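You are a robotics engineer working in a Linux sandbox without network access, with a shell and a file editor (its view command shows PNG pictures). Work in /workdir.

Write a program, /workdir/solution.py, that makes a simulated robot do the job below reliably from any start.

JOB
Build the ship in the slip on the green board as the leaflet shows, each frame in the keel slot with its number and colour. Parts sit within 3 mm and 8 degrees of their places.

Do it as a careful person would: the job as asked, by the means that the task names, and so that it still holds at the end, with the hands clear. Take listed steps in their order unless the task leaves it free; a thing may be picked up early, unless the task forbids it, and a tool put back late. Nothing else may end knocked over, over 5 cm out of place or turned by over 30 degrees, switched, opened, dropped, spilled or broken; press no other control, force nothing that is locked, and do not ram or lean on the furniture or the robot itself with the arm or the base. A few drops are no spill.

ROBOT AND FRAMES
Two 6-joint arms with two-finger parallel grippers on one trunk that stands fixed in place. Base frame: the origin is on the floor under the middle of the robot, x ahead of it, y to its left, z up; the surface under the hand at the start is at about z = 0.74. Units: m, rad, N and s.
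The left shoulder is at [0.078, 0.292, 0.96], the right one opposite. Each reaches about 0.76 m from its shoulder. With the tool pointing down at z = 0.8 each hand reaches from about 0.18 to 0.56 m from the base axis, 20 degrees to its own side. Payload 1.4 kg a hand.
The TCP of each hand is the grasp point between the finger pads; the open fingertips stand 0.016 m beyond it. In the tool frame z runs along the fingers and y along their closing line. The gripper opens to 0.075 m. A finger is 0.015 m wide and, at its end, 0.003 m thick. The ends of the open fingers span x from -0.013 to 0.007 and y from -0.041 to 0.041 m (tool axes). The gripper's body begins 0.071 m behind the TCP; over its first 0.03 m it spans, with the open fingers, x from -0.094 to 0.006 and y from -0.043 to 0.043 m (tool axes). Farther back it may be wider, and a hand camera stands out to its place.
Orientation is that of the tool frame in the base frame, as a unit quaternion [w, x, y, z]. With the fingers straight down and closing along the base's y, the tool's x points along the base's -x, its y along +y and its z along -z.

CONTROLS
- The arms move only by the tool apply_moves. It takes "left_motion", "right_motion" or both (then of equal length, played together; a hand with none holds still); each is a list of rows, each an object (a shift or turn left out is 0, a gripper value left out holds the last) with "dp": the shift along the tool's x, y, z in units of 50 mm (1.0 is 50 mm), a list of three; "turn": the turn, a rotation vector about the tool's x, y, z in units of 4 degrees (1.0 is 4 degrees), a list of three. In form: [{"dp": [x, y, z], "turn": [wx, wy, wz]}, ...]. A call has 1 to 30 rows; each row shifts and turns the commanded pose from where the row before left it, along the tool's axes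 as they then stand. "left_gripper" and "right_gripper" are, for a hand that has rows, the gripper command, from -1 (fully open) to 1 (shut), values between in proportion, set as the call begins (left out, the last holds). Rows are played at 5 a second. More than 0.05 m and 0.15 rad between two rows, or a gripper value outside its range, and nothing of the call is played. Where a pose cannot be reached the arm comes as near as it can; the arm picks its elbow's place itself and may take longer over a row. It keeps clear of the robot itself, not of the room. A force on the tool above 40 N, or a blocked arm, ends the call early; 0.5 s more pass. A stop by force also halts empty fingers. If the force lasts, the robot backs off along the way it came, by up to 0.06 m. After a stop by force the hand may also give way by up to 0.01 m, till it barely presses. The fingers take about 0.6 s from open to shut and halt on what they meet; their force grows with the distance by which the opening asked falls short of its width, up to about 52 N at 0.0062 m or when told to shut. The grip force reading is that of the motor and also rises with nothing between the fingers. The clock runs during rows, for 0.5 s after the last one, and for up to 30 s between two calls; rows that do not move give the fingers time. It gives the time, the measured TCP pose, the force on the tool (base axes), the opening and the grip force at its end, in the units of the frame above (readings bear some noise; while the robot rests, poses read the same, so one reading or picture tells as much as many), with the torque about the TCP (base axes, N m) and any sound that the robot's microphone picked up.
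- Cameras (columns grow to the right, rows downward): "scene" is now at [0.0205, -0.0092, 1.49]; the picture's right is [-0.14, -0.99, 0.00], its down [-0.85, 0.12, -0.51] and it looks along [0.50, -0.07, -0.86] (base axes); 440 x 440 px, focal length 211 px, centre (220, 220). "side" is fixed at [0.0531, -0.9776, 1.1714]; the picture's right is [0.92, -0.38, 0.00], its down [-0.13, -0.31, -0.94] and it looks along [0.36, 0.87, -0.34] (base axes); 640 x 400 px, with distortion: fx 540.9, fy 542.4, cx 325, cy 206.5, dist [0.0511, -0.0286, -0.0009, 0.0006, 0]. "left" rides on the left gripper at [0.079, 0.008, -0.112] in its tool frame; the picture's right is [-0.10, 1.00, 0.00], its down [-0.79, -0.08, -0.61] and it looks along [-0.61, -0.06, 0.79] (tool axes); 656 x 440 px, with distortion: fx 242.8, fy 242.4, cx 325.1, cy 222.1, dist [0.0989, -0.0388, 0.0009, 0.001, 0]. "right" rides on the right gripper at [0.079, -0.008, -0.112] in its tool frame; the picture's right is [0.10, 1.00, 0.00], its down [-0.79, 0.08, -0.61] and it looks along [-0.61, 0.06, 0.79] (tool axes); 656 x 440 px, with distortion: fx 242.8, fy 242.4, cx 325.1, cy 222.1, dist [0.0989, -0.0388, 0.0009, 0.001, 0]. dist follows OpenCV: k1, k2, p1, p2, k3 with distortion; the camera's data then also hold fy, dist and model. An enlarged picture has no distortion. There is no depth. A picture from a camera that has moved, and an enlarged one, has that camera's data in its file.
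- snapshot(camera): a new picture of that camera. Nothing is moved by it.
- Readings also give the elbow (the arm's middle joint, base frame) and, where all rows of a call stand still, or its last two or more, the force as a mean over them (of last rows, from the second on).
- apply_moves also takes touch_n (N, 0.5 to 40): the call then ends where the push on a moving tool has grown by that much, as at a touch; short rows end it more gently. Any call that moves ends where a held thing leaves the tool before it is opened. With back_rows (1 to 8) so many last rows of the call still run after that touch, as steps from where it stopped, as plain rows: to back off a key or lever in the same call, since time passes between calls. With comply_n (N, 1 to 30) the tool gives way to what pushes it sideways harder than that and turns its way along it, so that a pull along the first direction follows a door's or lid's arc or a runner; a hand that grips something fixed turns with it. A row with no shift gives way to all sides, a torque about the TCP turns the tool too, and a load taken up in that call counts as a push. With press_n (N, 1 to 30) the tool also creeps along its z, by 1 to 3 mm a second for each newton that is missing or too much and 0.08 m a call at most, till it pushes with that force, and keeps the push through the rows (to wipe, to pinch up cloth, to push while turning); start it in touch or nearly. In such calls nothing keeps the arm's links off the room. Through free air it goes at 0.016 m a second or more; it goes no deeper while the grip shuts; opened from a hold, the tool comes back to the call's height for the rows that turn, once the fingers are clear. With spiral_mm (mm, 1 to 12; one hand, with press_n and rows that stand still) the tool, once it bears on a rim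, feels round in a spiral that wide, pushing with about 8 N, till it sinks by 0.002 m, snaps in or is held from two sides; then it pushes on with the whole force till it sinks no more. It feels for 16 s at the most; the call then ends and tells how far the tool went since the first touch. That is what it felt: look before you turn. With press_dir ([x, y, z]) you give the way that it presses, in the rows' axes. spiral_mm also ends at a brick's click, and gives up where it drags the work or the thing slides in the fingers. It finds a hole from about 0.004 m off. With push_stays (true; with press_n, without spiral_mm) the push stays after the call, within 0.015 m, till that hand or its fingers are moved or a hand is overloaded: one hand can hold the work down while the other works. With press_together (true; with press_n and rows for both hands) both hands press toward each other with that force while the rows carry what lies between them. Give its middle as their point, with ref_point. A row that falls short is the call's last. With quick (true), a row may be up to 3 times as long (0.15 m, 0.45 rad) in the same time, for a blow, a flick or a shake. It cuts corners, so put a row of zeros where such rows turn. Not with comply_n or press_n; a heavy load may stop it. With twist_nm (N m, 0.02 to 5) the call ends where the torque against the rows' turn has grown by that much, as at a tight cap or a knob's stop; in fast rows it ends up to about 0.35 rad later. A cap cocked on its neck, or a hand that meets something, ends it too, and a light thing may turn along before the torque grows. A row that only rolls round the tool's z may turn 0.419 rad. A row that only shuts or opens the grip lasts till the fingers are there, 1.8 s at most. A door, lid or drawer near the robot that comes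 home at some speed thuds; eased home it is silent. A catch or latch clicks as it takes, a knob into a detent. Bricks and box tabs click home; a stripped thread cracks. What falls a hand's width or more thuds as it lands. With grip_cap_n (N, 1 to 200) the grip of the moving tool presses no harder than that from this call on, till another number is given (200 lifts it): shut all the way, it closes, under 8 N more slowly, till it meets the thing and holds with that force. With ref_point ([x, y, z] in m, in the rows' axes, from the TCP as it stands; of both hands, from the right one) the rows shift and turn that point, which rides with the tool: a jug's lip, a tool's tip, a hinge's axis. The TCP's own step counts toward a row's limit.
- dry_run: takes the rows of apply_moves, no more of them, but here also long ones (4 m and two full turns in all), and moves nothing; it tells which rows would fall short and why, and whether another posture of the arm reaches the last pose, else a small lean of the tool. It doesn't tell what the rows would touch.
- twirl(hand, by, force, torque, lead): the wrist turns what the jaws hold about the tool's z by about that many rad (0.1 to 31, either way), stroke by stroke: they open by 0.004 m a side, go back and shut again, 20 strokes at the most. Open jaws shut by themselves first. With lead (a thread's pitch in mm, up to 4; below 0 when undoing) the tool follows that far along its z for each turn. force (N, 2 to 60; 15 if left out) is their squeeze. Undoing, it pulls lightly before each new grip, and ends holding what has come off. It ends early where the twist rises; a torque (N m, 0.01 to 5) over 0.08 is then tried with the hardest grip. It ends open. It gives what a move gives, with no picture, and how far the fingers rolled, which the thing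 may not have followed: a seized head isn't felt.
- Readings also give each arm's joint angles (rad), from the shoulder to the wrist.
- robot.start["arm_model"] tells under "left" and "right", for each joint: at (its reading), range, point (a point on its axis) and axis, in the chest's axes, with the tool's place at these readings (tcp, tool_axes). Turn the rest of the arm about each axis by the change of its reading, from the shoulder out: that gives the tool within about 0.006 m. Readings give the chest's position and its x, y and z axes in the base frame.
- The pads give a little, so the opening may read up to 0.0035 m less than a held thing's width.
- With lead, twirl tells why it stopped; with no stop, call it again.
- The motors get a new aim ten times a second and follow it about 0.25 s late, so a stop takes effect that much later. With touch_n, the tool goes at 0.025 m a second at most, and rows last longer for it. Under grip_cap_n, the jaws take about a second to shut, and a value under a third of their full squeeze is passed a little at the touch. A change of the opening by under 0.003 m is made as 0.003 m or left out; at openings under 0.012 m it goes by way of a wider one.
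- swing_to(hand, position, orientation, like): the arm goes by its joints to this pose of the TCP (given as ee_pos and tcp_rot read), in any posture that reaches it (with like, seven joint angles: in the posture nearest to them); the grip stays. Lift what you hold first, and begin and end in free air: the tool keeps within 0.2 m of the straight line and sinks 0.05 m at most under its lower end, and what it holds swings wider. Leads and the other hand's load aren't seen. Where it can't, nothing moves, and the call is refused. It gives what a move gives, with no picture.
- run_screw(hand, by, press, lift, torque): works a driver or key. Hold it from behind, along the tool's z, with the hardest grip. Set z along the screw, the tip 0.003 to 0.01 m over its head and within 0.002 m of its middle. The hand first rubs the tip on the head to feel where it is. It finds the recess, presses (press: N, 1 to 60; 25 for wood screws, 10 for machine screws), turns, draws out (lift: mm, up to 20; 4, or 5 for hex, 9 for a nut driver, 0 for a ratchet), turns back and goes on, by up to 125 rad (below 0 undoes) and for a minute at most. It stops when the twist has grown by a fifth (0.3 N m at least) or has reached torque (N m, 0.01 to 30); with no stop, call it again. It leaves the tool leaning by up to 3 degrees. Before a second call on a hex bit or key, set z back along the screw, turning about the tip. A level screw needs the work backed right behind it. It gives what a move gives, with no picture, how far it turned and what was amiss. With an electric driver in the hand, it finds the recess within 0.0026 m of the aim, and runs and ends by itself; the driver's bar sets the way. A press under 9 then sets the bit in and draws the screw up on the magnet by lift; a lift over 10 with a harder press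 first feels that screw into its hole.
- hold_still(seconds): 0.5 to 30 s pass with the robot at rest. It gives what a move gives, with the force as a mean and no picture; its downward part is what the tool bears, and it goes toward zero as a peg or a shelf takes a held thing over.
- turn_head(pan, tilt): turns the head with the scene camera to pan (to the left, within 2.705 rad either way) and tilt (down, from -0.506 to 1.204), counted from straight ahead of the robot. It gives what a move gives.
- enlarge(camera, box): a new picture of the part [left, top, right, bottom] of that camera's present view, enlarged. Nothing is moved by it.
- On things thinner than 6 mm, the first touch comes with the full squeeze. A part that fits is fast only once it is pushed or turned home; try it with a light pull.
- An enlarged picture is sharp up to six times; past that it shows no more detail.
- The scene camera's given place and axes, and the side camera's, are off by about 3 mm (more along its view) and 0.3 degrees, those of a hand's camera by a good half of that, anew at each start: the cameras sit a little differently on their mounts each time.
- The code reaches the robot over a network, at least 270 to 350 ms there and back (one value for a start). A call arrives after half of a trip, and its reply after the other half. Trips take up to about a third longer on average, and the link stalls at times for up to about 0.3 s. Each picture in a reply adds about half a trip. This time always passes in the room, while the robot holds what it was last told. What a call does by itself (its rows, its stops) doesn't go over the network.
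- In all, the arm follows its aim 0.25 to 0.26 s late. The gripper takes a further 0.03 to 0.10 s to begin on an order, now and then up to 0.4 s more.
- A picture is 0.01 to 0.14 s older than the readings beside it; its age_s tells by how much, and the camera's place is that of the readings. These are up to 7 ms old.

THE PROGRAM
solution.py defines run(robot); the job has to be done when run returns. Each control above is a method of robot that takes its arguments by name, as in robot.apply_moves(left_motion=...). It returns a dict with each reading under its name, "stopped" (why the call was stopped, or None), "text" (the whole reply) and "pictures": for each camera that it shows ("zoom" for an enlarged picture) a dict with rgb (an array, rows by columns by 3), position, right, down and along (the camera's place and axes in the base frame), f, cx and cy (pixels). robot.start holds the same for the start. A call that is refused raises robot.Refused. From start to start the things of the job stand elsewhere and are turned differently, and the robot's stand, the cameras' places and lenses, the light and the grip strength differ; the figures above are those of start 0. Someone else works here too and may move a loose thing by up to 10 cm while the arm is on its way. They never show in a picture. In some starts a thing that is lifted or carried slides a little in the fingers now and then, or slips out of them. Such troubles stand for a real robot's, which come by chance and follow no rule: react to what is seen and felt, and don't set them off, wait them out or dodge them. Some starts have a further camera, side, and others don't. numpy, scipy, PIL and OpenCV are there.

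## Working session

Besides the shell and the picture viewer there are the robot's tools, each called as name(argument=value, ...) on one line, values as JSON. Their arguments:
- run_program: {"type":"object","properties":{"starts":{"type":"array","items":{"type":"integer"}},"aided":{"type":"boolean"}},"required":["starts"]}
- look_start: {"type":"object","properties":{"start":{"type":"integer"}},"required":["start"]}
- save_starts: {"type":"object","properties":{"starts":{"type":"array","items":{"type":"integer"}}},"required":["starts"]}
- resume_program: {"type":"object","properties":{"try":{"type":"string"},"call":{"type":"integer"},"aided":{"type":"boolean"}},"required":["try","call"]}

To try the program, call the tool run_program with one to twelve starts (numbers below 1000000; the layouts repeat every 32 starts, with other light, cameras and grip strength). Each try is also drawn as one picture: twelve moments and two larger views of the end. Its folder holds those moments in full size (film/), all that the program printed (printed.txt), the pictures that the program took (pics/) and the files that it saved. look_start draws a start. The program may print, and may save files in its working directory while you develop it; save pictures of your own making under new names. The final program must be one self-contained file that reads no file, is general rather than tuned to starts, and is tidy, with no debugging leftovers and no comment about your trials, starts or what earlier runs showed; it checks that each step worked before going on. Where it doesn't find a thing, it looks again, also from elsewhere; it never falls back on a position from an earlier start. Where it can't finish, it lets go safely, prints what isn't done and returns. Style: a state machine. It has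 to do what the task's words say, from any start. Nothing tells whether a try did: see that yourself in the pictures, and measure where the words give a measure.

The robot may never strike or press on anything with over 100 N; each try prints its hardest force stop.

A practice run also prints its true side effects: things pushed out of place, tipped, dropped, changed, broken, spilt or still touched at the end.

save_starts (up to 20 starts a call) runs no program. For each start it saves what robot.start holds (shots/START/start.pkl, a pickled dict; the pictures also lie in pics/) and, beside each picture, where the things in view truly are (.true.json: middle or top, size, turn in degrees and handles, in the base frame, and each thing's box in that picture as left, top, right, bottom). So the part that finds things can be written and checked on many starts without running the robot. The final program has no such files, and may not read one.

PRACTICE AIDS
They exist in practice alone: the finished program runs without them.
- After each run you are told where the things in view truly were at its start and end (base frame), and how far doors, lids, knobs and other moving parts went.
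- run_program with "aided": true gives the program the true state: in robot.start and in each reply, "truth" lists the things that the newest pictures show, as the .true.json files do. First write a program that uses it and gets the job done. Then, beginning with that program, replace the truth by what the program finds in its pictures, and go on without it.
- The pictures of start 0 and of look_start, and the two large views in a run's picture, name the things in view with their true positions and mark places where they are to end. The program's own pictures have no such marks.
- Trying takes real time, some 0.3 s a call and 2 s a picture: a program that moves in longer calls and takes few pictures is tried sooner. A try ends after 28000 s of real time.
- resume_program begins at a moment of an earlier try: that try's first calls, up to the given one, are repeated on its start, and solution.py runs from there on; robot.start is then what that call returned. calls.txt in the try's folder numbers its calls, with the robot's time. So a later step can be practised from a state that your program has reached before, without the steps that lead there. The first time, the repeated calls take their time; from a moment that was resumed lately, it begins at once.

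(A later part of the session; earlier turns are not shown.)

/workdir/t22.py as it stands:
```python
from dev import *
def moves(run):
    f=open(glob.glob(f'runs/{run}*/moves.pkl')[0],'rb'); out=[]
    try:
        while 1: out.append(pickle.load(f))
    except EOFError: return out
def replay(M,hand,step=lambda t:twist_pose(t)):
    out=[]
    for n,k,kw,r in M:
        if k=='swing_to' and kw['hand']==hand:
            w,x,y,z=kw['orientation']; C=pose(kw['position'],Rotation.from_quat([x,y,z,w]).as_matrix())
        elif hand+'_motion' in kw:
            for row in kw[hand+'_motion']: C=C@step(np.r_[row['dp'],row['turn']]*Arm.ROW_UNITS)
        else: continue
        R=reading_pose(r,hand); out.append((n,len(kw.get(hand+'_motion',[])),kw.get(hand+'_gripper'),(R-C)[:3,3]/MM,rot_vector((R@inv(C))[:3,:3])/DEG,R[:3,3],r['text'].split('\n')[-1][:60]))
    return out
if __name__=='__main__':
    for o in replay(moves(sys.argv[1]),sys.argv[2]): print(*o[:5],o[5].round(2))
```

```bash
cd /workdir && python3 t22.py 020 left | sed 's/  */ /g; s/\[ /[/g; s/ \]/]/g'
```

```text
1 0 None [0.5 0.9 0.] [0.06 -0.17 0.06] [0.14 0.6 0.99]
2 4 -1.0 [0.5 0.9 -0.2] [0.08 -0.01 0.08] [0.14 0.6 0.99]
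48 18 -1.0 [-1.08 0.35 -0.5] [-0.35 -0.16 0.1] [0.3 0.09 0.96]
50 9 -1.0 [-1.34 -0.33 -0.3] [0.31 -0.01 0.13] [0.32 0.16 0.92]
52 15 -1.0 [0. 1.59 1.94] [-0.38 0.03 -0.12] [0.34 -0.02 0.92]
54 10 0.6 [0.61 -0.62 -0.71] [0.3 0.46 0.32] [0.35 0.27 0.83]
56 18 None [2.34 -0.62 1.8] [0.23 -0.45 0.06] [0.35 0.27 0.79]
58 14 None [0.82 -0.15 1.91] [0.22 -0.41 0.27] [0.34 0.27 0.79]
59 4 1.0 [0.82 -0.75 1.21] [-0.06 -0.28 -0.04] [0.34 0.27 0.79]
60 6 None [-1.77 0.56 -1.82] [0.18 0.14 0.17] [0.34 0.27 0.82]
62 13 None [-0.3 1.08 2.12] [-0.35 0.16 -0.19] [0.44 0.04 0.89]
64 14 None [0.16 -0.59 4.6] [-0.26 -0.42 -0.06] [0.44 0.03 0.88]
66 15 None [0.11 -1.77 5.85] [-0.23 -0.54 0.15] [0.44 0.03 0.88]
68 15 None [-0.91 -0.07 3.26] [0.07 -0.23 0.05] [0.44 0.04 0.87]
70 16 None [0.45 -0.06 3.74] [-0.1 -0.24 -0.25] [0.45 0.03 0.87]
72 13 None [-0.32 0.03 5.04] [-0.07 -0.3 -0.58] [0.44 0.03 0.86]
74 13 None [-0.43 -0.3 5.56] [-0.39 -0.31 0.08] [0.44 0.03 0.84]
76 13 None [0.32 0.2 5.69] [-0.25 -0.25 -0.08] [0.44 0.03 0.82]
78 3 None [1.27 0.02 4.3] [-0.21 -0.42 -0.03] [0.44 0.03 0.82]
79 4 0.6 [1.27 0.02 4.3] [-0.21 -0.31 -0.04] [0.44 0.03 0.82]
80 7 None [-1.58 3.28 -1.32] [0.37 0.25 -0.03] [0.44 0.04 0.86]
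82 8 0.6 [1.72 1.88 6.57] [-0.09 -0.32 0.13] [0.49 0.22 0.83]
84 18 None [1.32 1.74 6.16] [-0.09 -0.22 0.03] [0.49 0.22 0.79]
86 14 None [1.04 1.89 4.87] [-0.19 -0.23 -0.14] [0.49 0.22 0.79]
87 4 1.0 [0.84 0.99 4.17] [-0.52 -0.13 -0.22] [0.49 0.22 0.79]
88 6 None [-1.65 1.62 -2.3] [-0.12 0.72 -0.22] [0.48 0.22 0.82]
90 13 None [-1.85 4.96 3.11] [0.19 0.59 -0.58] [0.44 0.01 0.88]
92 14 None [-1.67 2.71 3.39] [-0.25 -0.2 -0.15] [0.44 0. 0.87]
94 16 None [-1.67 2.72 7.14] [-0.18 -0.3 -0.01] [0.45 0. 0.87]
96 15 None [-1.1 2.91 7.19] [-0.28 -0.45 -0.02] [0.45 0.01 0.87]
98 14 None [-0.58 3.03 8.46] [-0.64 -0.57 -0.13] [0.45 0. 0.86]
100 13 None [-0.69 2.53 8.77] [-0.51 -0.52 -0.08] [0.45 0. 0.84]
102 13 None [-1.56 2.17 9.79] [-0.54 -0.41 -0.4] [0.45 0. 0.82]
104 3 None [-0.15 2.27 7.53] [-0.44 -0.52 -0.31] [0.45 0. 0.82]
105 4 0.6 [-0.25 2.47 7.33] [-0.31 -0.41 -0.39] [0.45 0. 0.82]
106 7 None [-3.23 5. -1.74] [0.29 0.57 -0.03] [0.45 0.01 0.86]
108 8 0.6 [0.28 3.91 7.87] [-0.34 -0.09 -0.47] [0.35 0.18 0.83]
110 18 None [0.42 4.15 6.55] [-0. -0.2 -0.27] [0.35 0.18 0.79]
112 15 None [0.86 5. 6.74] [-0.15 -0.27 -0.28] [0.35 0.18 0.79]
113 4 1.0 [0.56 3.4 6.64] [-0.49 -0.03 -0.37] [0.35 0.18 0.79]
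114 6 None [-3.56 4.84 2.45] [0.12 0.37 -0.51] [0.34 0.18 0.82]
116 14 None [-1.15 5.52 8.93] [-0.55 0.16 -0.47] [0.44 -0.03 0.88]
118 14 None [-2.85 4.12 7.64] [-0.41 -0.01 -0.46] [0.44 -0.03 0.87]
120 16 None [-3.98 4.03 6.65] [-0.29 -0.08 -0.18] [0.44 -0.03 0.87]
122 16 None [-3.6 5.07 6.8] [-0.16 -0.08 -0.29] [0.44 -0.02 0.87]
124 16 None [-3.78 5.39 7.75] [0.08 -0.19 -0.26] [0.45 -0.02 0.88]
126 13 None [-3.9 4.58 7.58] [-0.17 -0.05 -0.41] [0.45 -0.03 0.86]
128 13 None [-2.97 3.87 13.9] [-0.29 -0.67 -0.47] [0.45 -0.03 0.85]
130 6 None [-3.11 4.47 17.41] [-0.11 -0.84 -0.3] [0.45 -0.03 0.85]
132 22 None [-5.95 4.99 4.42] [0.29 0.01 -0.59] [0.45 -0.03 0.87]
134 16 None [-5.28 5.85 4.54] [0.19 0.53 -0.23] [0.45 -0.02 0.87]
136 16 None [-6.54 6.2 5.14] [0.03 0.25 -0.46] [0.45 -0.03 0.88]
138 15 None [-6.46 5.72 10.06] [0.06 -0.19 -0.22] [0.45 -0.02 0.88]
140 15 None [-5.72 5.82 11.84] [-0.35 -0.54 -0.15] [0.45 -0.03 0.86]
142 5 None [-5.67 7.74 4.09] [0.03 0.32 -0.38] [0.45 -0.02 0.85]
144 19 None [-7.39 6.91 9.04] [-0.04 0.06 -0.38] [0.44 -0.03 0.88]
146 15 None [-9.06 7.91 5.99] [-0.07 0.25 -0.14] [0.44 -0.03 0.87]
148 16 None [-8.19 7.29 8.78] [-0.26 -0.1 -0.3] [0.44 -0.03 0.88]
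150 15 None [-8.17 8.34 9.16] [-0.26 -0.09 -0.26] [0.44 -0.02 0.88]
152 13 None [-8.13 7.1 13.31] [-0.3 -0.2 -0.61] [0.44 -0.03 0.86]
154 6 None [-8.07 7.11 11.4] [-0.36 -0.43 -0.42] [0.45 -0.03 0.86]
156 11 None [-7.26 7.16 13.76] [-0.53 -0.34 -0.46] [0.45 -0.03 0.85]
158 4 None [-6.2 6.87 14.38] [-0.56 -0.22 -0.47] [0.45 -0.03 0.84]
160 22 None [-8.03 8.97 8.05] [-0.02 0.11 -0.37] [0.45 -0.03 0.88]
162 16 None [-8.91 8.52 9.11] [-0.01 0.04 -0.54] [0.44 -0.03 0.88]
164 14 None [-9.5 8.66 12.64] [-0.17 0. -0.68] [0.44 -0.03 0.86]
166 6 None [-9.89 8.71 11.62] [-0.45 -0.53 -0.54] [0.45 -0.03 0.86]
168 11 None [-8.54 8.1 15.5] [-0.51 -0.37 -0.52] [0.45 -0.03 0.85]
170 3 None [-7.82 8.23 17.85] [-0.79 -0.6 -0.42] [0.45 -0.03 0.85]
172 22 None [-10.35 9.48 11.85] [-0.14 -0.39 -0.24] [0.45 -0.02 0.88]
174 15 None [-10.16 9.85 12.21] [-0.35 -0.23 -0.59] [0.44 -0.02 0.88]
176 15 None [-11.03 11.02 11.15] [-0.09 -0.07 -0.5] [0.44 -0.02 0.88]
178 15 None [-11.45 11.29 12.74] [-0.26 -0.18 -0.43] [0.44 -0.02 0.88]
180 14 None [-10.71 10.19 14.78] [-0.61 -0.3 -0.35] [0.45 -0.03 0.86]
182 13 None [-9.94 9.85 19.29] [-0.6 -0.68 -0.37] [0.45 -0.03 0.85]
184 6 None [-11.56 8.57 22.24] [-0.45 -1.3 -0.51] [0.45 -0.03 0.85]
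186 22 None [-12.87 10.63 12.4] [-0.22 0.06 -0.36] [0.45 -0.03 0.88]
188 16 None [-14.01 10.73 12.69] [-0.33 0.02 -0.49] [0.44 -0.03 0.88]
190 15 None [-14.75 11.58 12.25] [-0.12 0.01 -0.36] [0.44 -0.02 0.88]
192 16 None [-14.03 11.62 13.31] [-0.33 -0.23 -0.2] [0.45 -0.02 0.88]
194 14 None [-14.28 11.06 15.92] [-0.49 -0.45 -0.27] [0.45 -0.03 0.86]
196 4 None [-14.48 11.58 12.01] [-0.53 -0.2 -0.41] [0.45 -0.03 0.85]
198 11 None [-13.6 11.18 19.8] [-0.49 -0.36 -0.44] [0.45 -0.03 0.85]
200 7 None [-14.07 10.21 22.85] [-0.61 -1.1 -0.67] [0.45 -0.03 0.85]
202 6 None [-15.67 11.37 4.92] [-0.35 0.44 -0.54] [0.45 -0.03 0.86]
203 3 None [-16.49 11.46 6.64] [-0.1 0.66 -0.77] [0.45 -0.03 0.88]
205 14 None [-16.18 13.26 9.7] [-0.23 0.24 -0.34] [0.44 -0.02 0.87]
207 16 None [-16.63 12.6 9.8] [-0.38 0.09 -0.56] [0.44 -0.02 0.87]
209 15 None [-16.58 13.22 11.88] [-0.13 -0.31 -0.26] [0.44 -0.02 0.88]
211 16 None [-17.75 13.88 10.03] [-0.22 -0.05 -0.28] [0.44 -0.02 0.87]
213 13 None [-16.97 11.99 13.98] [-0.69 -0.35 -0.53] [0.45 -0.03 0.86]
215 13 None [-14.56 12.13 19.11] [-0.49 -0.73 -0.59] [0.45 -0.03 0.85]
217 6 None [-15.57 11.37 22.15] [-0.91 -1.22 -0.68] [0.45 -0.03 0.85]
219 22 None [-17.12 13.08 10.43] [-0.18 -0.12 -0.59] [0.44 -0.03 0.87]
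221 16 None [-18.71 12.32 10.89] [-0.47 -0.2 -0.34] [0.44 -0.03 0.88]
223 16 None [-17.79 13.43 10.95] [-0.63 -0.29 -0.41] [0.44 -0.03 0.88]
225 15 None [-18.36 13.05 13.84] [-0.58 -0.5 -0.48] [0.45 -0.03 0.88]
227 14 None [-18.19 12.86 12.86] [-0.57 -0.41 -0.43] [0.45 -0.03 0.86]
229 13 None [-17.8 12.94 13.18] [-1.03 -0.64 -0.31] [0.45 -0.03 0.84]
231 13 None [-17.23 11.53 16.26] [-1.04 -0.27 -0.66] [0.45 -0.03 0.83]
233 5 None [-16.15 13.61 18.02] [-0.55 -1.23 -0.53] [0.45 -0.03 0.82]
235 25 None [-19.76 13.49 8.51] [-0.39 -0.25 -0.45] [0.44 -0.03 0.87]
237 16 None [-20.15 12.89 9.41] [-0.5 -0.17 -0.51] [0.44 -0.03 0.87]
239 16 None [-20.51 12.63 11.28] [-0.79 -0.54 -0.41] [0.44 -0.03 0.88]
241 15 None [-20.68 12.48 11.48] [-0.75 -0.59 -0.37] [0.44 -0.03 0.88]
243 14 None [-21.73 13.11 10.01] [-0.89 -0.16 -0.64] [0.44 -0.03 0.86]
245 5 None [-21.66 12.5 9.3] [-1.05 -0.33 -0.63] [0.45 -0.03 0.85]
247 11 None [-19.92 11.91 18.76] [-1.09 -0.57 -0.79] [0.45 -0.03 0.85]
249 6 None [-20.18 10.8 22.01] [-1.27 -1.32 -0.71] [0.45 -0.03 0.85]
251 22 None [-22.29 12.05 8.86] [-0.88 -0.15 -0.82] [0.45 -0.02 0.87]
253 15 None [-21.03 11.68 10.89] [-1.03 -0.33 -0.67] [0.45 -0.02 0.87]
255 16 None [-21.55 12.56 11.29] [-0.77 -0.46 -0.57] [0.45 -0.03 0.88]
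257 15 None [-21.5 11.98 11.47] [-0.74 -0.57 -0.71] [0.45 -0.03 0.88]
259 13 None [-21.31 12.14 11.14] [-0.7 -0.27 -0.83] [0.45 -0.03 0.86]
261 13 None [-21.65 11.28 11.08] [-0.82 -0.49 -0.69] [0.45 -0.03 0.84]
263 13 None [-20.84 11.89 14.72] [-1.01 -0.18 -0.88] [0.45 -0.03 0.83]
265 4 None [-20. 12.78 17.39] [-0.87 -1.21 -0.81] [0.45 -0.03 0.83]
267 25 None [-22.8 13.28 8.82] [-0.49 -0.4 -0.49] [0.44 -0.03 0.87]
269 16 None [-21.98 13.09 9.83] [-0.72 -0.54 -0.52] [0.45 -0.03 0.88]
271 16 None [-22.7 12.32 8.21] [-0.8 -0.09 -0.52] [0.44 -0.03 0.87]
273 16 None [-23.05 11.21 10.11] [-0.76 -0.32 -0.6] [0.45 -0.03 0.88]
275 15 None [-22.52 10.46 11.08] [-1.24 0.02 -0.88] [0.45 -0.03 0.86]
277 3 None [-22.24 11.8 9.54] [-1.04 0.26 -0.88] [0.44 -0.03 0.85]
279 19 None [-23.95 10.9 8.16] [-1.06 -0.21 -0.75] [0.44 -0.03 0.88]
281 16 None [-24.25 9.73 10.53] [-1. -0.5 -0.69] [0.45 -0.03 0.88]
283 15 None [-24.05 9.3 9.94] [-1. -0.7 -0.56] [0.45 -0.03 0.88]
285 14 None [-22.84 8.99 10.53] [-1.04 -0.59 -0.48] [0.45 -0.03 0.86]
287 4 None [-22.86 9.71 10.35] [-1.11 -0.71 -0.49] [0.45 -0.03 0.85]
289 11 None [-22.95 10.04 8.91] [-0.61 -0.22 -0.53] [0.45 -0.03 0.84]
291 13 None [-23.32 9.53 13.63] [-0.98 -0.51 -0.56] [0.45 -0.03 0.83]
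293 3 None [-23.16 9.65 16.2] [-0.78 -0.79 -0.89] [0.45 -0.03 0.83]
295 5 None [-24.38 10.56 -0.42] [-0.45 0.03 -0.47] [0.45 -0.03 0.84]
296 3 None [-22.66 10.54 1.61] [-0.97 -0.22 -0.71] [0.45 -0.03 0.85]
```

```bash
cd /workdir && ls && wc -l src/*.py dbg.py
```

```text
D.pkl
__pycache__
ba.py
build.sh
cam.py
dbg.py
dev.py
kin.py
kit_D.py
lg
loc006.pkl
loc006b.pkl
loc006c.pkl
loc006d.pkl
loc007.pkl
loc007b.pkl
m1.py
m2.py
m3.py
mk.sh
mont.py
pics
plan1.py
runs
shots
solution.py
src
start0
t1.py
t10.py
t11.py
t12.py
t13.py
t14.py
t15.py
t16.py
t17.py
t18.py
t19.py
t2.py
t20.py
t21.py
t22.py
t3.py
t4.py
t5.py
t6.py
t7.py
t8.py
t9.py
v
x1.py
x2.py
x3.py
x4.py
x5.py
x6.py
x7.py
xhead.py
  106 src/10_base.py
  148 src/20_shape.py
  235 src/30_kit.py
  317 src/40_vision.py
  245 src/50_arm.py
   94 src/55_room.py
  109 src/60_find.py
  111 src/65_bench.py
  118 src/70_plan.py
  311 src/80_build.py
   79 dbg.py
 1873 total
```

```bash
cd /workdir && cat src/10_base.py src/20_shape.py src/30_kit.py
```

```text
import copy
import itertools
from collections import namedtuple

import cv2
import numpy as np
from numpy.linalg import inv, norm
from scipy.spatial.transform import Rotation

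MM = 0.001
DEG = np.pi / 180
HANDS = ("left", "right")
RNG = np.random.default_rng(0)


class Trouble(Exception):
    """A step that did not work out and may be tried again."""


# ----------------------------------------------------------------------------- geometry
# Poses are 4 x 4 matrices. Most of these helpers also take stacks of their arguments.

def skew(v):
    return np.cross(np.eye(3), np.asarray(v, float)[..., None, :])


def rot(vector):
    k, angle = skew(vector), norm(vector, axis=-1)[..., None, None]
    return np.eye(3) + np.sinc(angle / np.pi) * k + 0.5 * np.sinc(angle / (2 * np.pi)) ** 2 * k @ k


def rot_vector(matrix):
    return Rotation.from_matrix(matrix).as_rotvec()


def pose(place=(0, 0, 0), turn=np.eye(3)):
    out = np.zeros(np.broadcast_shapes(np.shape(place)[:-1], turn.shape[:-2]) + (4, 4))
    out[..., :3, :3], out[..., :3, 3], out[..., 3, 3] = turn, place, 1
    return out


def flat_pose(x, y, z, yaw=0.0):
    return pose((x, y, z), rot((0, 0, yaw)))


def apply(T, points):
    shift = T[:3, 3] if T.ndim == 2 else T[..., None, :3, 3]
    return np.asarray(points) @ np.swapaxes(T[..., :3, :3], -1, -2) + shift


def shifted(T, shift):
    return pose(shift) @ T


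def raised(T, height):
    return shifted(T, np.multiply.outer(height, (0, 0, 1)))


def turned_about(point, vector):
    return pose(point, rot(vector)) @ pose(-np.asarray(point))


def twist_pose(twist):
    return pose(twist[..., :3], rot(twist[..., 3:]))


def pose_twist(T):
    return np.concatenate([T[..., :3, 3], rot_vector(T[..., :3, :3])], -1)


def pose_gap(A, B):
    """Distance and angle between two poses."""
    twist = pose_twist(inv(A) @ B)
    return norm(twist[..., :3], axis=-1), norm(twist[..., 3:], axis=-1)


def blend(A, B, shares):
    return A @ twist_pose(np.multiply.outer(shares, pose_twist(inv(A) @ B)))


def square_up(matrix):
    u, _, vt = np.linalg.svd(matrix)
    return u @ vt


def unit(v):
    return v / (norm(v, axis=-1, keepdims=True) + 1e-12)


def yaw_of(T):
    return np.arctan2(T[1, 0], T[0, 0])


def tilt_of(T):
    return np.arccos(np.clip(T[2, 2], -1, 1))


def tool_turn(yaw, lean):
    """Tool axes for fingers that point down, lean forward by `lean`, and are then turned by `yaw`."""
    return rot((0, 0, yaw)) @ rot((0, -lean, 0)) @ np.diag([-1.0, 1.0, -1.0])


def thinned(points, spacing):
    return points[np.unique(np.rint(points / spacing), axis=0, return_index=True)[1]]



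# ----------------------------------------------------------------------------- shapes

class Shape:
    """A coloured polygon model, given in mm, with the edges that a picture can show."""

    def __init__(self):
        self.loops, self.normals, self.colours = [], [], []
        self.edge_rows = []
        self.lines = np.zeros((0, 2, 3))

    def face(self, loops, normal, colour):
        self.loops.append([np.asarray(loop, float) * MM for loop in loops])
        self.normals.append(unit(np.asarray(normal, float)))
        self.colours.append(colour)

    def edge(self, a, b, normal_a, normal_b, painted=False):
        """A blunt edge between faces of one colour shows only where it is the outline."""
        blunt = not painted and np.dot(unit(normal_a), unit(normal_b)) > 0.85
        self.edge_rows.append(np.r_[a * MM, b * MM, normal_a, normal_b, blunt])

    def prism(self, outline, axis, low, high, colour, holes=()):
        """An outline with holes, in the other two axes, drawn out along `axis`."""
        across = [k for k in range(3) if k != axis]
        along = np.eye(3)[axis]
        rings = []
        for index, ring in enumerate([outline, *holes]):
            ring = np.asarray(ring, float)
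            nxt = np.roll(ring, -1, 0)
            if (np.sum(ring[:, 0] * nxt[:, 1] - ring[:, 1] * nxt[:, 0]) > 0) != (index == 0):
                ring = ring[::-1]
            step = unit(np.roll(ring, -1, 0) - ring)
            points, normals = np.zeros((2, len(ring), 3))
            points[:, across] = ring
            normals[:, across] = np.c_[step[:, 1], -step[:, 0]]
            rings.append(points)
            for k, normal in enumerate(normals):
                a, b = points[k], points[(k + 1) % len(ring)]
                quad = [a + low * along, b + low * along, b + high * along, a + high * along]
                self.face([quad], normal, colour)
                self.edge(quad[0], quad[1], normal, -along)
                self.edge(quad[3], quad[2], normal, along)
                self.edge(quad[0], quad[3], normal, normals[k - 1])
        self.face([ring + low * along for ring in rings], -along, colour)
        self.face([ring + high * along for ring in rings], along, colour)
        return self

    def box(self, xs, ys, zs, colour):
        return self.prism(list(zip(np.take(xs, [0, 1, 1, 0]), np.take(ys, [0, 0, 1, 1]))), 2, *zs, colour)

    def loft(self, rings, colour):
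        """A body through a row of convex rings that have equally many corners."""
        rings = np.asarray(rings, float)
        centres = rings.mean(1)
        ahead = np.roll(rings, -1, 1)
        normals = unit(np.cross(ahead[1:] - rings[:-1], rings[1:] - ahead[:-1]))
        normals *= np.sign(np.sum(normals * (rings[:-1] - centres[:-1, None]), 2, keepdims=True))
        caps = unit(centres[[0, -1]] - centres[[1, -2]]) * (0, 0, 1)
        for ring, cap in zip(rings[[0, -1]], caps):
            self.face([ring], cap, colour)
        for j, k in np.ndindex(normals.shape[:2]):
            self.face([[rings[j, k], ahead[j, k], ahead[j + 1, k], rings[j + 1, k]]], normals[j, k], colour)
            self.edge(rings[j, k], rings[j + 1, k], normals[j, k], normals[j, k - 1])
            self.edge(rings[j, k], ahead[j, k], normals[j, k], normals[j - 1, k] if j else caps[0])
        return self

    def lathe(self, profile, colours, centre=(0, 0), sides=24):
        """An upright round body; the (radius, height) profile runs outward, up, and inward."""
        profile = np.asarray(profile, float)
        if not isinstance(colours, list):
            colours = [colours] * (len(profile) - 1)
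        angles = np.arange(sides + 1) * 2 * np.pi / sides
        middles = angles[:-1] + np.pi / sides
        rings = [np.c_[centre[0] + r * np.cos(angles), centre[1] + r * np.sin(angles), np.full(sides + 1, z)]
                 for r, z in profile]
        normals = [np.c_[dz * np.cos(middles), dz * np.sin(middles), np.full(sides, -dr)]
                   for dr, dz in unit(np.diff(profile, axis=0))]
        for j, colour in enumerate(colours):
            low, high, normal = rings[j], rings[j + 1], normals[j]
            level = profile[j, 1] == profile[j + 1, 1]
            if level:
                self.face([rings[i][:-1] for i in (j, j + 1) if profile[i, 0] > 0], normal[0], colour)
            for k in range(sides):
                if not level:
                    self.face([[low[k], low[k + 1], high[k + 1], high[k]]], normal[k], colour)
                    self.edge(low[k], high[k], normal[k], normal[k - 1])
                if profile[j, 0] > 0:
                    self.edge(low[k], low[k + 1], normal[k], normals[j - 1][k], colour != colours[j - 1])
        return self

    def done(self):
        self.points = np.vstack([loop for face in self.loops for loop in face])
        sizes = [[len(loop) for loop in face] for face in self.loops]
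        self.first = np.cumsum([0] + [sum(size) for size in sizes])
        self.cuts = [np.cumsum(size)[:-1] for size in sizes]
        self.normals = np.array(self.normals)
        self.colours = np.array(self.colours, float)
        self.edges = np.array(self.edge_rows)
        self.low, self.high = self.points.min(0), self.points.max(0)
        self.corners = np.array(list(itertools.product(*zip(self.low, self.high))))
        self.middle = (self.low + self.high) / 2
        return self

    def surface(self, spacing):
        """Points spread evenly over the faces, and the face of each."""
        points, faces = [], []
        for index, (loops, normal) in enumerate(zip(self.loops, self.normals)):
            along = unit(loops[0][1] - loops[0][0])
            axes = np.array([along, np.cross(normal, along)])
            flat = [((loop - loops[0][0]) @ axes.T / spacing).astype(np.float32) for loop in loops]
            ranges = [np.arange(low + RNG.random(), high) for low, high in zip(flat[0].min(0), flat[0].max(0))]
            for spot in itertools.product(*ranges):
                if sum(cv2.pointPolygonTest(ring, spot, False) > 0 for ring in flat) % 2:
                    points.append(loops[0][0] + spacing * np.array(spot) @ axes)
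                    faces.append(index)
        return np.array(points), np.array(faces)

    def skin(self, spacing):
        """Points on the edges and faces, for telling whether the shape would touch something."""
        beads = [np.linspace(edge[:3], edge[3:6], 2 + int(norm(edge[3:6] - edge[:3]) / spacing)) for edge in self.edges]
        return thinned(np.vstack(beads + [self.surface(1.5 * spacing)[0]]), 0.7 * spacing)


class Node:
    """A pose in the base frame, or one that rides on a parent node."""

    def __init__(self, local, parent=None):
        self.local, self.parent = local, parent

    @property
    def pose(self):
        return self.local if self.parent is None else self.parent.pose @ self.local

    def hang_on(self, parent):
        self.put(self.pose, parent)

    def put(self, T, parent):
        self.local, self.parent = T if parent is None else inv(parent.pose) @ T, parent

    def rides_on(self, node):
        return self is node or (self.parent is not None and self.parent.rides_on(node))


class Body(Node):
    def __init__(self, shape, local, parent=None):
        super().__init__(local, parent)
        self.shape = shape

# ----------------------------------------------------------------------------- the kit
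# Sizes are in mm. Every part has the axes that it has in the finished ship: x across it,
# y towards the stern, z up. The board's origin lies on its top, under the middle of the slip.

GREEN, BENCH, RUBBER, STEEL = (68, 122, 92), (200, 165, 112), (58, 58, 60), (75, 75, 75)
PLY, BLOCK, BEECH = (214, 186, 140), (190, 160, 115), (196, 146, 98)
PLANK, WALNUT, SPAR = (168, 130, 86), (122, 88, 68), (165, 115, 72)
ROOF, WHITE, HOOP = (135, 100, 78), (215, 215, 210), (45, 40, 35)
BRASS, DULL_BRASS = (215, 175, 55), (135, 120, 25)
BANDS = {1: (185, 50, 50), 2: (235, 125, 45), 3: (240, 205, 65), 4: (70, 160, 75), 5: (55, 150, 160),
         6: (55, 85, 175), 7: (125, 68, 160), 8: (232, 140, 185), 9: (55, 55, 58)}
FRAME_WIDTH = {1: 58, 2: 71, 3: 80, 4: 86, 5: 90, 6: 83, 7: 75, 8: 64, 9: 46}
BOARD_X, BOARD_Y, BOARD_THICK = (-205, 125), (-430, 430), 5
RACKS = [(-100, 262 + 46 * k) for k in range(4)] + [(40, 216 + 46 * k) for k in range(5)]
KEEL_STAND = (-140, 5)
MAST_STANDS = [(15, -192), (85, -192)]
GROOVE_FLOOR, KEEL_TOP, DECK_TOP = 14, 61.3, 4


def rectangle(half_x, half_y, y=0):
    return [(-half_x, y - half_y), (half_x, y - half_y), (half_x, y + half_y), (-half_x, y + half_y)]


def mirrored(half):
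    return half + [(-a, b) for a, b in half[::-1]]


def slot_y(number):
    return 150 - 30 * number


def board_shape():
    shape = Shape().box(BOARD_X, BOARD_Y, (-BOARD_THICK, 0), GREEN)
    dot = 860 / 1024                                    # the grid is printed on a raster this fine
    ys = (np.floor((np.arange(-400, 401, 20) + 430) / dot) + 0.5) * dot - 430
    shape.lines = MM * np.array([[(x, -400, 0), (x, 400, 0)] for x in range(-190, 111, 20)] +
                                [[(-190, y, 0), (110, y, 0)] for y in ys])
    return shape.done()


def bench_shape():
    return Shape().box((-235, 500), (-1000, 1000), (-40, -BOARD_THICK), BENCH).done()


def slip_shape():
    shape = Shape().prism(rectangle(41.4, 149.5), 2, 0, 5, RUBBER).prism(rectangle(40, 148), 2, 5, 13.1, BEECH)
    return shape.prism(rectangle(11.5, 138.9), 2, 13.1, 27.7, BEECH, [rectangle(2.65, 130.4)]).done()


def stands_shape():
    shape = Shape()
    for sides in (np.array([2.9, 7.9]), np.array([-7.9, -2.9])):
        for x, y in RACKS:
            shape.box((x - 22, x + 22), y + sides, (0, 10), BLOCK)
        for y in (KEEL_STAND[1] - 82.5, KEEL_STAND[1] + 82.5):
            shape.box(KEEL_STAND[0] + sides, (y - 17.5, y + 17.5), (0, 10), BLOCK)
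    for centre in MAST_STANDS:
        shape.prism(np.add(rectangle(9.5, 9.5), centre), 2, 0, 10, PLY, [np.add(rectangle(4.5, 4.5), centre)])
    return shape.done()


def keel_shape():
    top = KEEL_TOP
    cuts = [(slot_y(n), [(4, top), (2.8, top - 2), (2.8, 37.8)]) for n in BANDS]
    cuts += [(y, [(4.8, top), (4.8, 68.2), (3.7, 70.2)]) for y in (135, 15, -15, -135)]
    outline = [(-130, 2), (-128.5, 0), (128.5, 0), (130, 2), (130, 13), (134, 36.5), (154, 45.5), (160, top)]
    for y, half in sorted(cuts, reverse=True):
        outline += [(y + a, z) for a, z in mirrored(half)]
    outline += [(-160, top), (-160, 68), (-191, 76), (-191, 71.5), (-165, 64), (-156, 42), (-145, 24), (-130, 15)]
    shape = Shape().prism(outline, 0, -2.5, 2.5, PLY)
    for n, colour in BANDS.items():
        shape.box((-2.6, 2.6), (slot_y(n) - 5, slot_y(n) + 5), (26.7, 37.7), colour)
    return shape.done()


def frame_shape(number):
    w = FRAME_WIDTH[number] / 2
    half = [(2.75, 22.3), (2.75, 2), (3.9, 0), (0.3 * w, 0.2), (0.6 * w, 3), (0.77 * w, 8), (0.9 * w, 17),
            (0.975 * w, 30), (w, 46), (w, 56), (w - 2.7, 56), (w - 3.4, 54), (w - 3.4, 46)]
    shape = Shape().prism(mirrored(half), 1, -2.52, 2.52, PLY)
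    return shape.box((-13, 13), (-2.62, 2.62), (40.1, 46.2), BANDS[number]).done()


def deck_shape(side, holes, hatch_y, hatch_half, socket_y, rings):
    shape = Shape().prism(mirrored(side), 2, 0, DECK_TOP, PLANK, [rectangle(2.76, 5.3, y) for y in holes])
    shape.prism(rectangle(18.45, hatch_half + 3.05, hatch_y), 2, DECK_TOP, 12.9, WALNUT,
                [rectangle(15.4, hatch_half, hatch_y)])
    for centre, inner, outer, top in [((0, socket_y), 4.25, 7.46, 19.9)] + rings:
        shape.lathe([(outer, DECK_TOP), (outer, top), (inner, top), (inner, DECK_TOP)], WALNUT, centre)
    return shape.done()


def fore_deck_shape():
    side = [(39, 74), (35.4, 45), (31.5, 15), (26, -15), (17, -45), (5.7, -76.5)]
    return deck_shape(side, (60, -60), 29, 15.4, -7, [((0, -37), 8.95, 10.9, 8.9)])


def aft_deck_shape():
    side = [(16.7, 78.5), (23.8, 41), (29.6, 11), (34, -19), (37.1, -49), (39, -78)]
    return deck_shape(side, (56, -64), 7, 23.4, -39, [((x, -53), 6.9, 8.85, 8.9) for x in (-25, 25)])


def house_shape():
    return Shape().prism(rectangle(15.05, 23), 2, 0.6, 27, WHITE).prism(rectangle(17, 25), 2, 27, 28.3, ROOF).done()


def grating_shape():
    return Shape().prism(rectangle(15, 15), 2, 0.5, 21, WALNUT).done()


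def cask_shape():
    lower = [(0, 0), (5.65, 0), (6.3, 1), (6.75, 5), (6.85, 6.25)]
    profile = lower + [(7.2, 10)] + [(r, 20 - z) for r, z in lower[::-1]]
    return Shape().lathe(profile, [SPAR] * 3 + [HOOP, SPAR, SPAR, HOOP, SPAR, SPAR, BEECH]).done()


def capstan_shape():
    profile = [(0, 0), (7.4, 0), (8.4, 1), (8.4, 6), (6.7, 9), (6.2, 14.9), (8.5, 17.1), (8.5, 20.1), (0, 22)]
    return Shape().lathe(profile, [DULL_BRASS] * 7 + [BRASS]).done()


def mast_shape():
    profile = [(0, 0), (3, 0), (4.02, 1.5), (3.75, 95.5), (8.85, 97.8), (8.85, 101), (2.95, 101), (1.9, 137.5), (0, 138)]
    return Shape().lathe(profile, [SPAR] * 3 + [WALNUT] * 3 + [SPAR] * 2).done()


def finger_shape(side):
    """A finger in the tool's axes, with the hand shut; it lies on the `side` (1 or -1) of the closing line."""
    sections = [(15.8, -4.5, 6, 0, 1.4), (13.5, -7, 6.5, 0, 2.05), (-2, -17, 6.5, 0, 4.8), (-11.5, -25, 6.5, 0, 6.45),
                (-20, -33, 6.5, 1, 10), (-40, -62, 6.5, 2.3, 18.4), (-48, -90, 6.5, 2.8, 22), (-62, -90, 6.5, 3, 26)]
    rings = [[(x, side * y, z) for x, y in ((x0, y0), (x1, y0), (x1, y1), (x0, y1))] for z, x0, x1, y0, y1 in sections]
    return Shape().loft(rings, STEEL).done()


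def palm_shape():
    """The gripper behind its fingers, with the camera on its rod, in the tool's axes."""
    shape = Shape().box((-94, 6), (-48, 48), (-86, -62), STEEL).box((-96, -72), (-14, 14), (-108, -86), STEEL)
    shape.lathe([(0, -195), (30, -195), (30, -86), (0, -86)], STEEL, (-44, 0), 10)
    return shape.box((-15, 68), (-10, 10), (-126, -118), STEEL).box((66, 100), (-21, 21), (-138, -104), STEEL).done()


def shelf_shape():
    """The beam that carries the robot's arms, in the base frame."""
    return Shape().box((-140, 164), (-437, 437), (818, 860), RUBBER).done()


# How each kind of part is handled, in mm and degrees.
#   spots    points in the part where the pads may close on it
#   widths   the part's width between the pads, for each direction of the tool in which it may be taken
#   lean     the tool's best lean
#   turns    how many turns about its z leave the part looking the same
#   ends     the y of the two ends that have to find their way in, or 0 for a short part
#   gates    heights of the leading and the trailing end over the seat, from clear of it to home
#   play     shifts and turns by which it can move in its seat
#   falls    turns about x and y that lay it on a side
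#   stands   where on the board it is kept, if it has a stand
Kind = namedtuple("Kind", "spots widths lean turns ends gates play falls stands", defaults=[(), ()])
ALL_ROUND = range(0, 360, 15)
KEEL = Kind([(0, y, 49) for y in (0, -15, 15, -45, 45)], {90: 5, 270: 5}, 5, 1, (-128, 128),
            [(19, 32), (6, 19), (0, 0)], (0.2, 0.4, 0.2, 0.05, 0.7, 0.05),
            [(0, 90), (0, -90)], [KEEL_STAND])
FRAME = Kind([(x, 0, 40) for x in (-14, -17, -20, -23, 14, 17, 20, 23)], {0: 5, 180: 5}, 25, 1, (0, 0),
             [(50, 50), (32, 32), (15, 15), (0, 0)], (0.3, 0.3, 0.3, 1, 1, 3), [(90, 0), (-90, 0)], RACKS)
DECK_GATES, DECK_PLAY = [(12.5, 19), (5, 12), (3, 5), (0, 0)], (0.3, 0.4, 0.3, 0.1, 1, 0.2)
AFT_DECK = Kind([(0, -39, 16.5)], dict.fromkeys(ALL_ROUND, 15), 10, 1, (-64, 56), DECK_GATES, DECK_PLAY)
FORE_DECK = Kind([(0, -7, 16.5)], dict.fromkeys(ALL_ROUND, 15), 10, 1, (-60, 60), DECK_GATES, DECK_PLAY)
BOX_GATES, BOX_PLAY = [(12.5, 12.5), (4, 4), (0, 0)], (0.3, 0.3, 0.3, 0.3, 0.3, 1)
HOUSE = Kind([(0, 0, 23)], {0: 50, 90: 34, 180: 50, 270: 34}, 10, 2, (0, 0), BOX_GATES, BOX_PLAY,
             [(86, 0), (0, 86)])
GRATING = Kind([(0, 0, 20)], dict.fromkeys((0, 90, 180, 270), 30), 5, 4, (0, 0), BOX_GATES, BOX_PLAY, [(90, 0)])
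PEG_GATES, PEG_PLAY = [(8.5, 8.5), (1.5, 1.5), (0, 0)], (0.4, 0.4, 0.3, 1, 1, 0)
CASK = Kind([(0, 0, 16.5)], dict.fromkeys(ALL_ROUND, 14), 10, 24, (0, 0), PEG_GATES, PEG_PLAY, [(90, 0)])
CAPSTAN = Kind([(0, 0, 17)], dict.fromkeys(ALL_ROUND, 17), 10, 24, (0, 0), PEG_GATES, PEG_PLAY, [(90, 0)])
MAST = Kind([(0, 0, 116)], dict.fromkeys(ALL_ROUND, 5), 10, 24, (0, 0),
            [(19.5, 19.5), (11, 11), (0, 0)], (0.3, 0.3, 0.3, 1, 1, 0), [(87.2, 0)], MAST_STANDS)
LEANS = np.arange(-42, 61, 7)
PAD = np.array([-1, 0, 9]) * MM                          # the middle of the pads, in the tool's axes


class Part(Body):
    """A part of the kit. It is to end at `seat` on its `host`, in the leaflet's step `step`."""

    def __init__(self, name, step, kind, shape, host, seat):
        super().__init__(shape, pose())
        self.name, self.step, self.kind, self.host = name, step, kind, host
        self.seat = pose(np.array(seat) * MM)
        self.found = self.seated = False
        self.failures = 0
        self.skin = shape.skin(0.006)
        self.surface, self.faces = shape.surface(norm(shape.high - shape.low) / 28)
        self.round = kind.turns > 4
        self.size = norm((shape.high - shape.low)[:2])
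        tipped = rot(np.array([(0, 0, 0)] + [(*fall, 0) for fall in kind.falls]) * DEG)
        places = -(tipped @ shape.middle) * (1, 1, 0) - (shape.points @ tipped[:, 2].T).min(0)[:, None] * (0, 0, 1)
        self.rests = pose(places, tipped)
        spots = np.array(kind.spots, float) * MM
        self.spots = spots[np.abs(spots[:, 0]) < shape.high[0] - 0.004 * (spots[:, 0] != 0)]
        self.widths = np.array(list(kind.widths.values())) * MM
        turns = np.array([[tool_turn(yaw * DEG, lean * DEG) for lean in LEANS] for yaw in kind.widths])
        self.grips = pose(self.spots[:, None, None], turns) @ pose(-PAD)

    def leeway(self, shift, turn, pivot, axes=np.eye(3)):
        """Like the plain leeway, but without the spin of a round part, which no picture shows."""
        return leeway(shift, turn, pivot, axes) * np.r_[1, 1, 1, 1, 1, not self.round][:, None]

    def play(self):
        play = np.array(self.kind.play)
        return leeway(play[:3] * MM, play[3:] * DEG)

    def twins(self, T):
        """The poses in which the part looks just as it does at T."""
        return T @ pose(turn=rot(np.outer(np.arange(self.kind.turns) * 2 * np.pi / self.kind.turns, (0, 0, 1))))

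    def nearest_twin(self, T):
        """The twin of T that is turned most nearly as the part now is."""
        step = 1e-6 if self.round else 2 * np.pi / self.kind.turns
        return T @ flat_pose(0, 0, 0, step * np.round(yaw_of(inv(T) @ self.pose) / step))


def kit(slip):
    """All parts, in the leaflet's order."""
    keel = Part("keel", 2, KEEL, keel_shape(), slip, (0, 0, GROOVE_FLOOR))
    frames = [Part(f"frame {n}", 3 + (n > 5), FRAME, frame_shape(n), keel, (0, slot_y(n), 15.7)) for n in BANDS]
    aft = Part("aft deck", 5, AFT_DECK, aft_deck_shape(), keel, (0, 79, KEEL_TOP))
    fore = Part("fore deck", 5, FORE_DECK, fore_deck_shape(), keel, (0, -75, KEEL_TOP))
    return [keel, *frames, aft, fore,
            Part("deckhouse", 6, HOUSE, house_shape(), aft, (0, 7, DECK_TOP)),
            Part("grating", 6, GRATING, grating_shape(), fore, (0, 29, DECK_TOP)),
            Part("far cask", 7, CASK, cask_shape(), aft, (25, -53, DECK_TOP)),
            Part("near cask", 7, CASK, cask_shape(), aft, (-25, -53, DECK_TOP)),
            Part("capstan", 7, CAPSTAN, capstan_shape(), fore, (0, -37, DECK_TOP)),
            Part("aft mast", 8, MAST, mast_shape(), aft, (0, -39, DECK_TOP)),
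            Part("fore mast", 8, MAST, mast_shape(), fore, (0, -7, DECK_TOP))]
```

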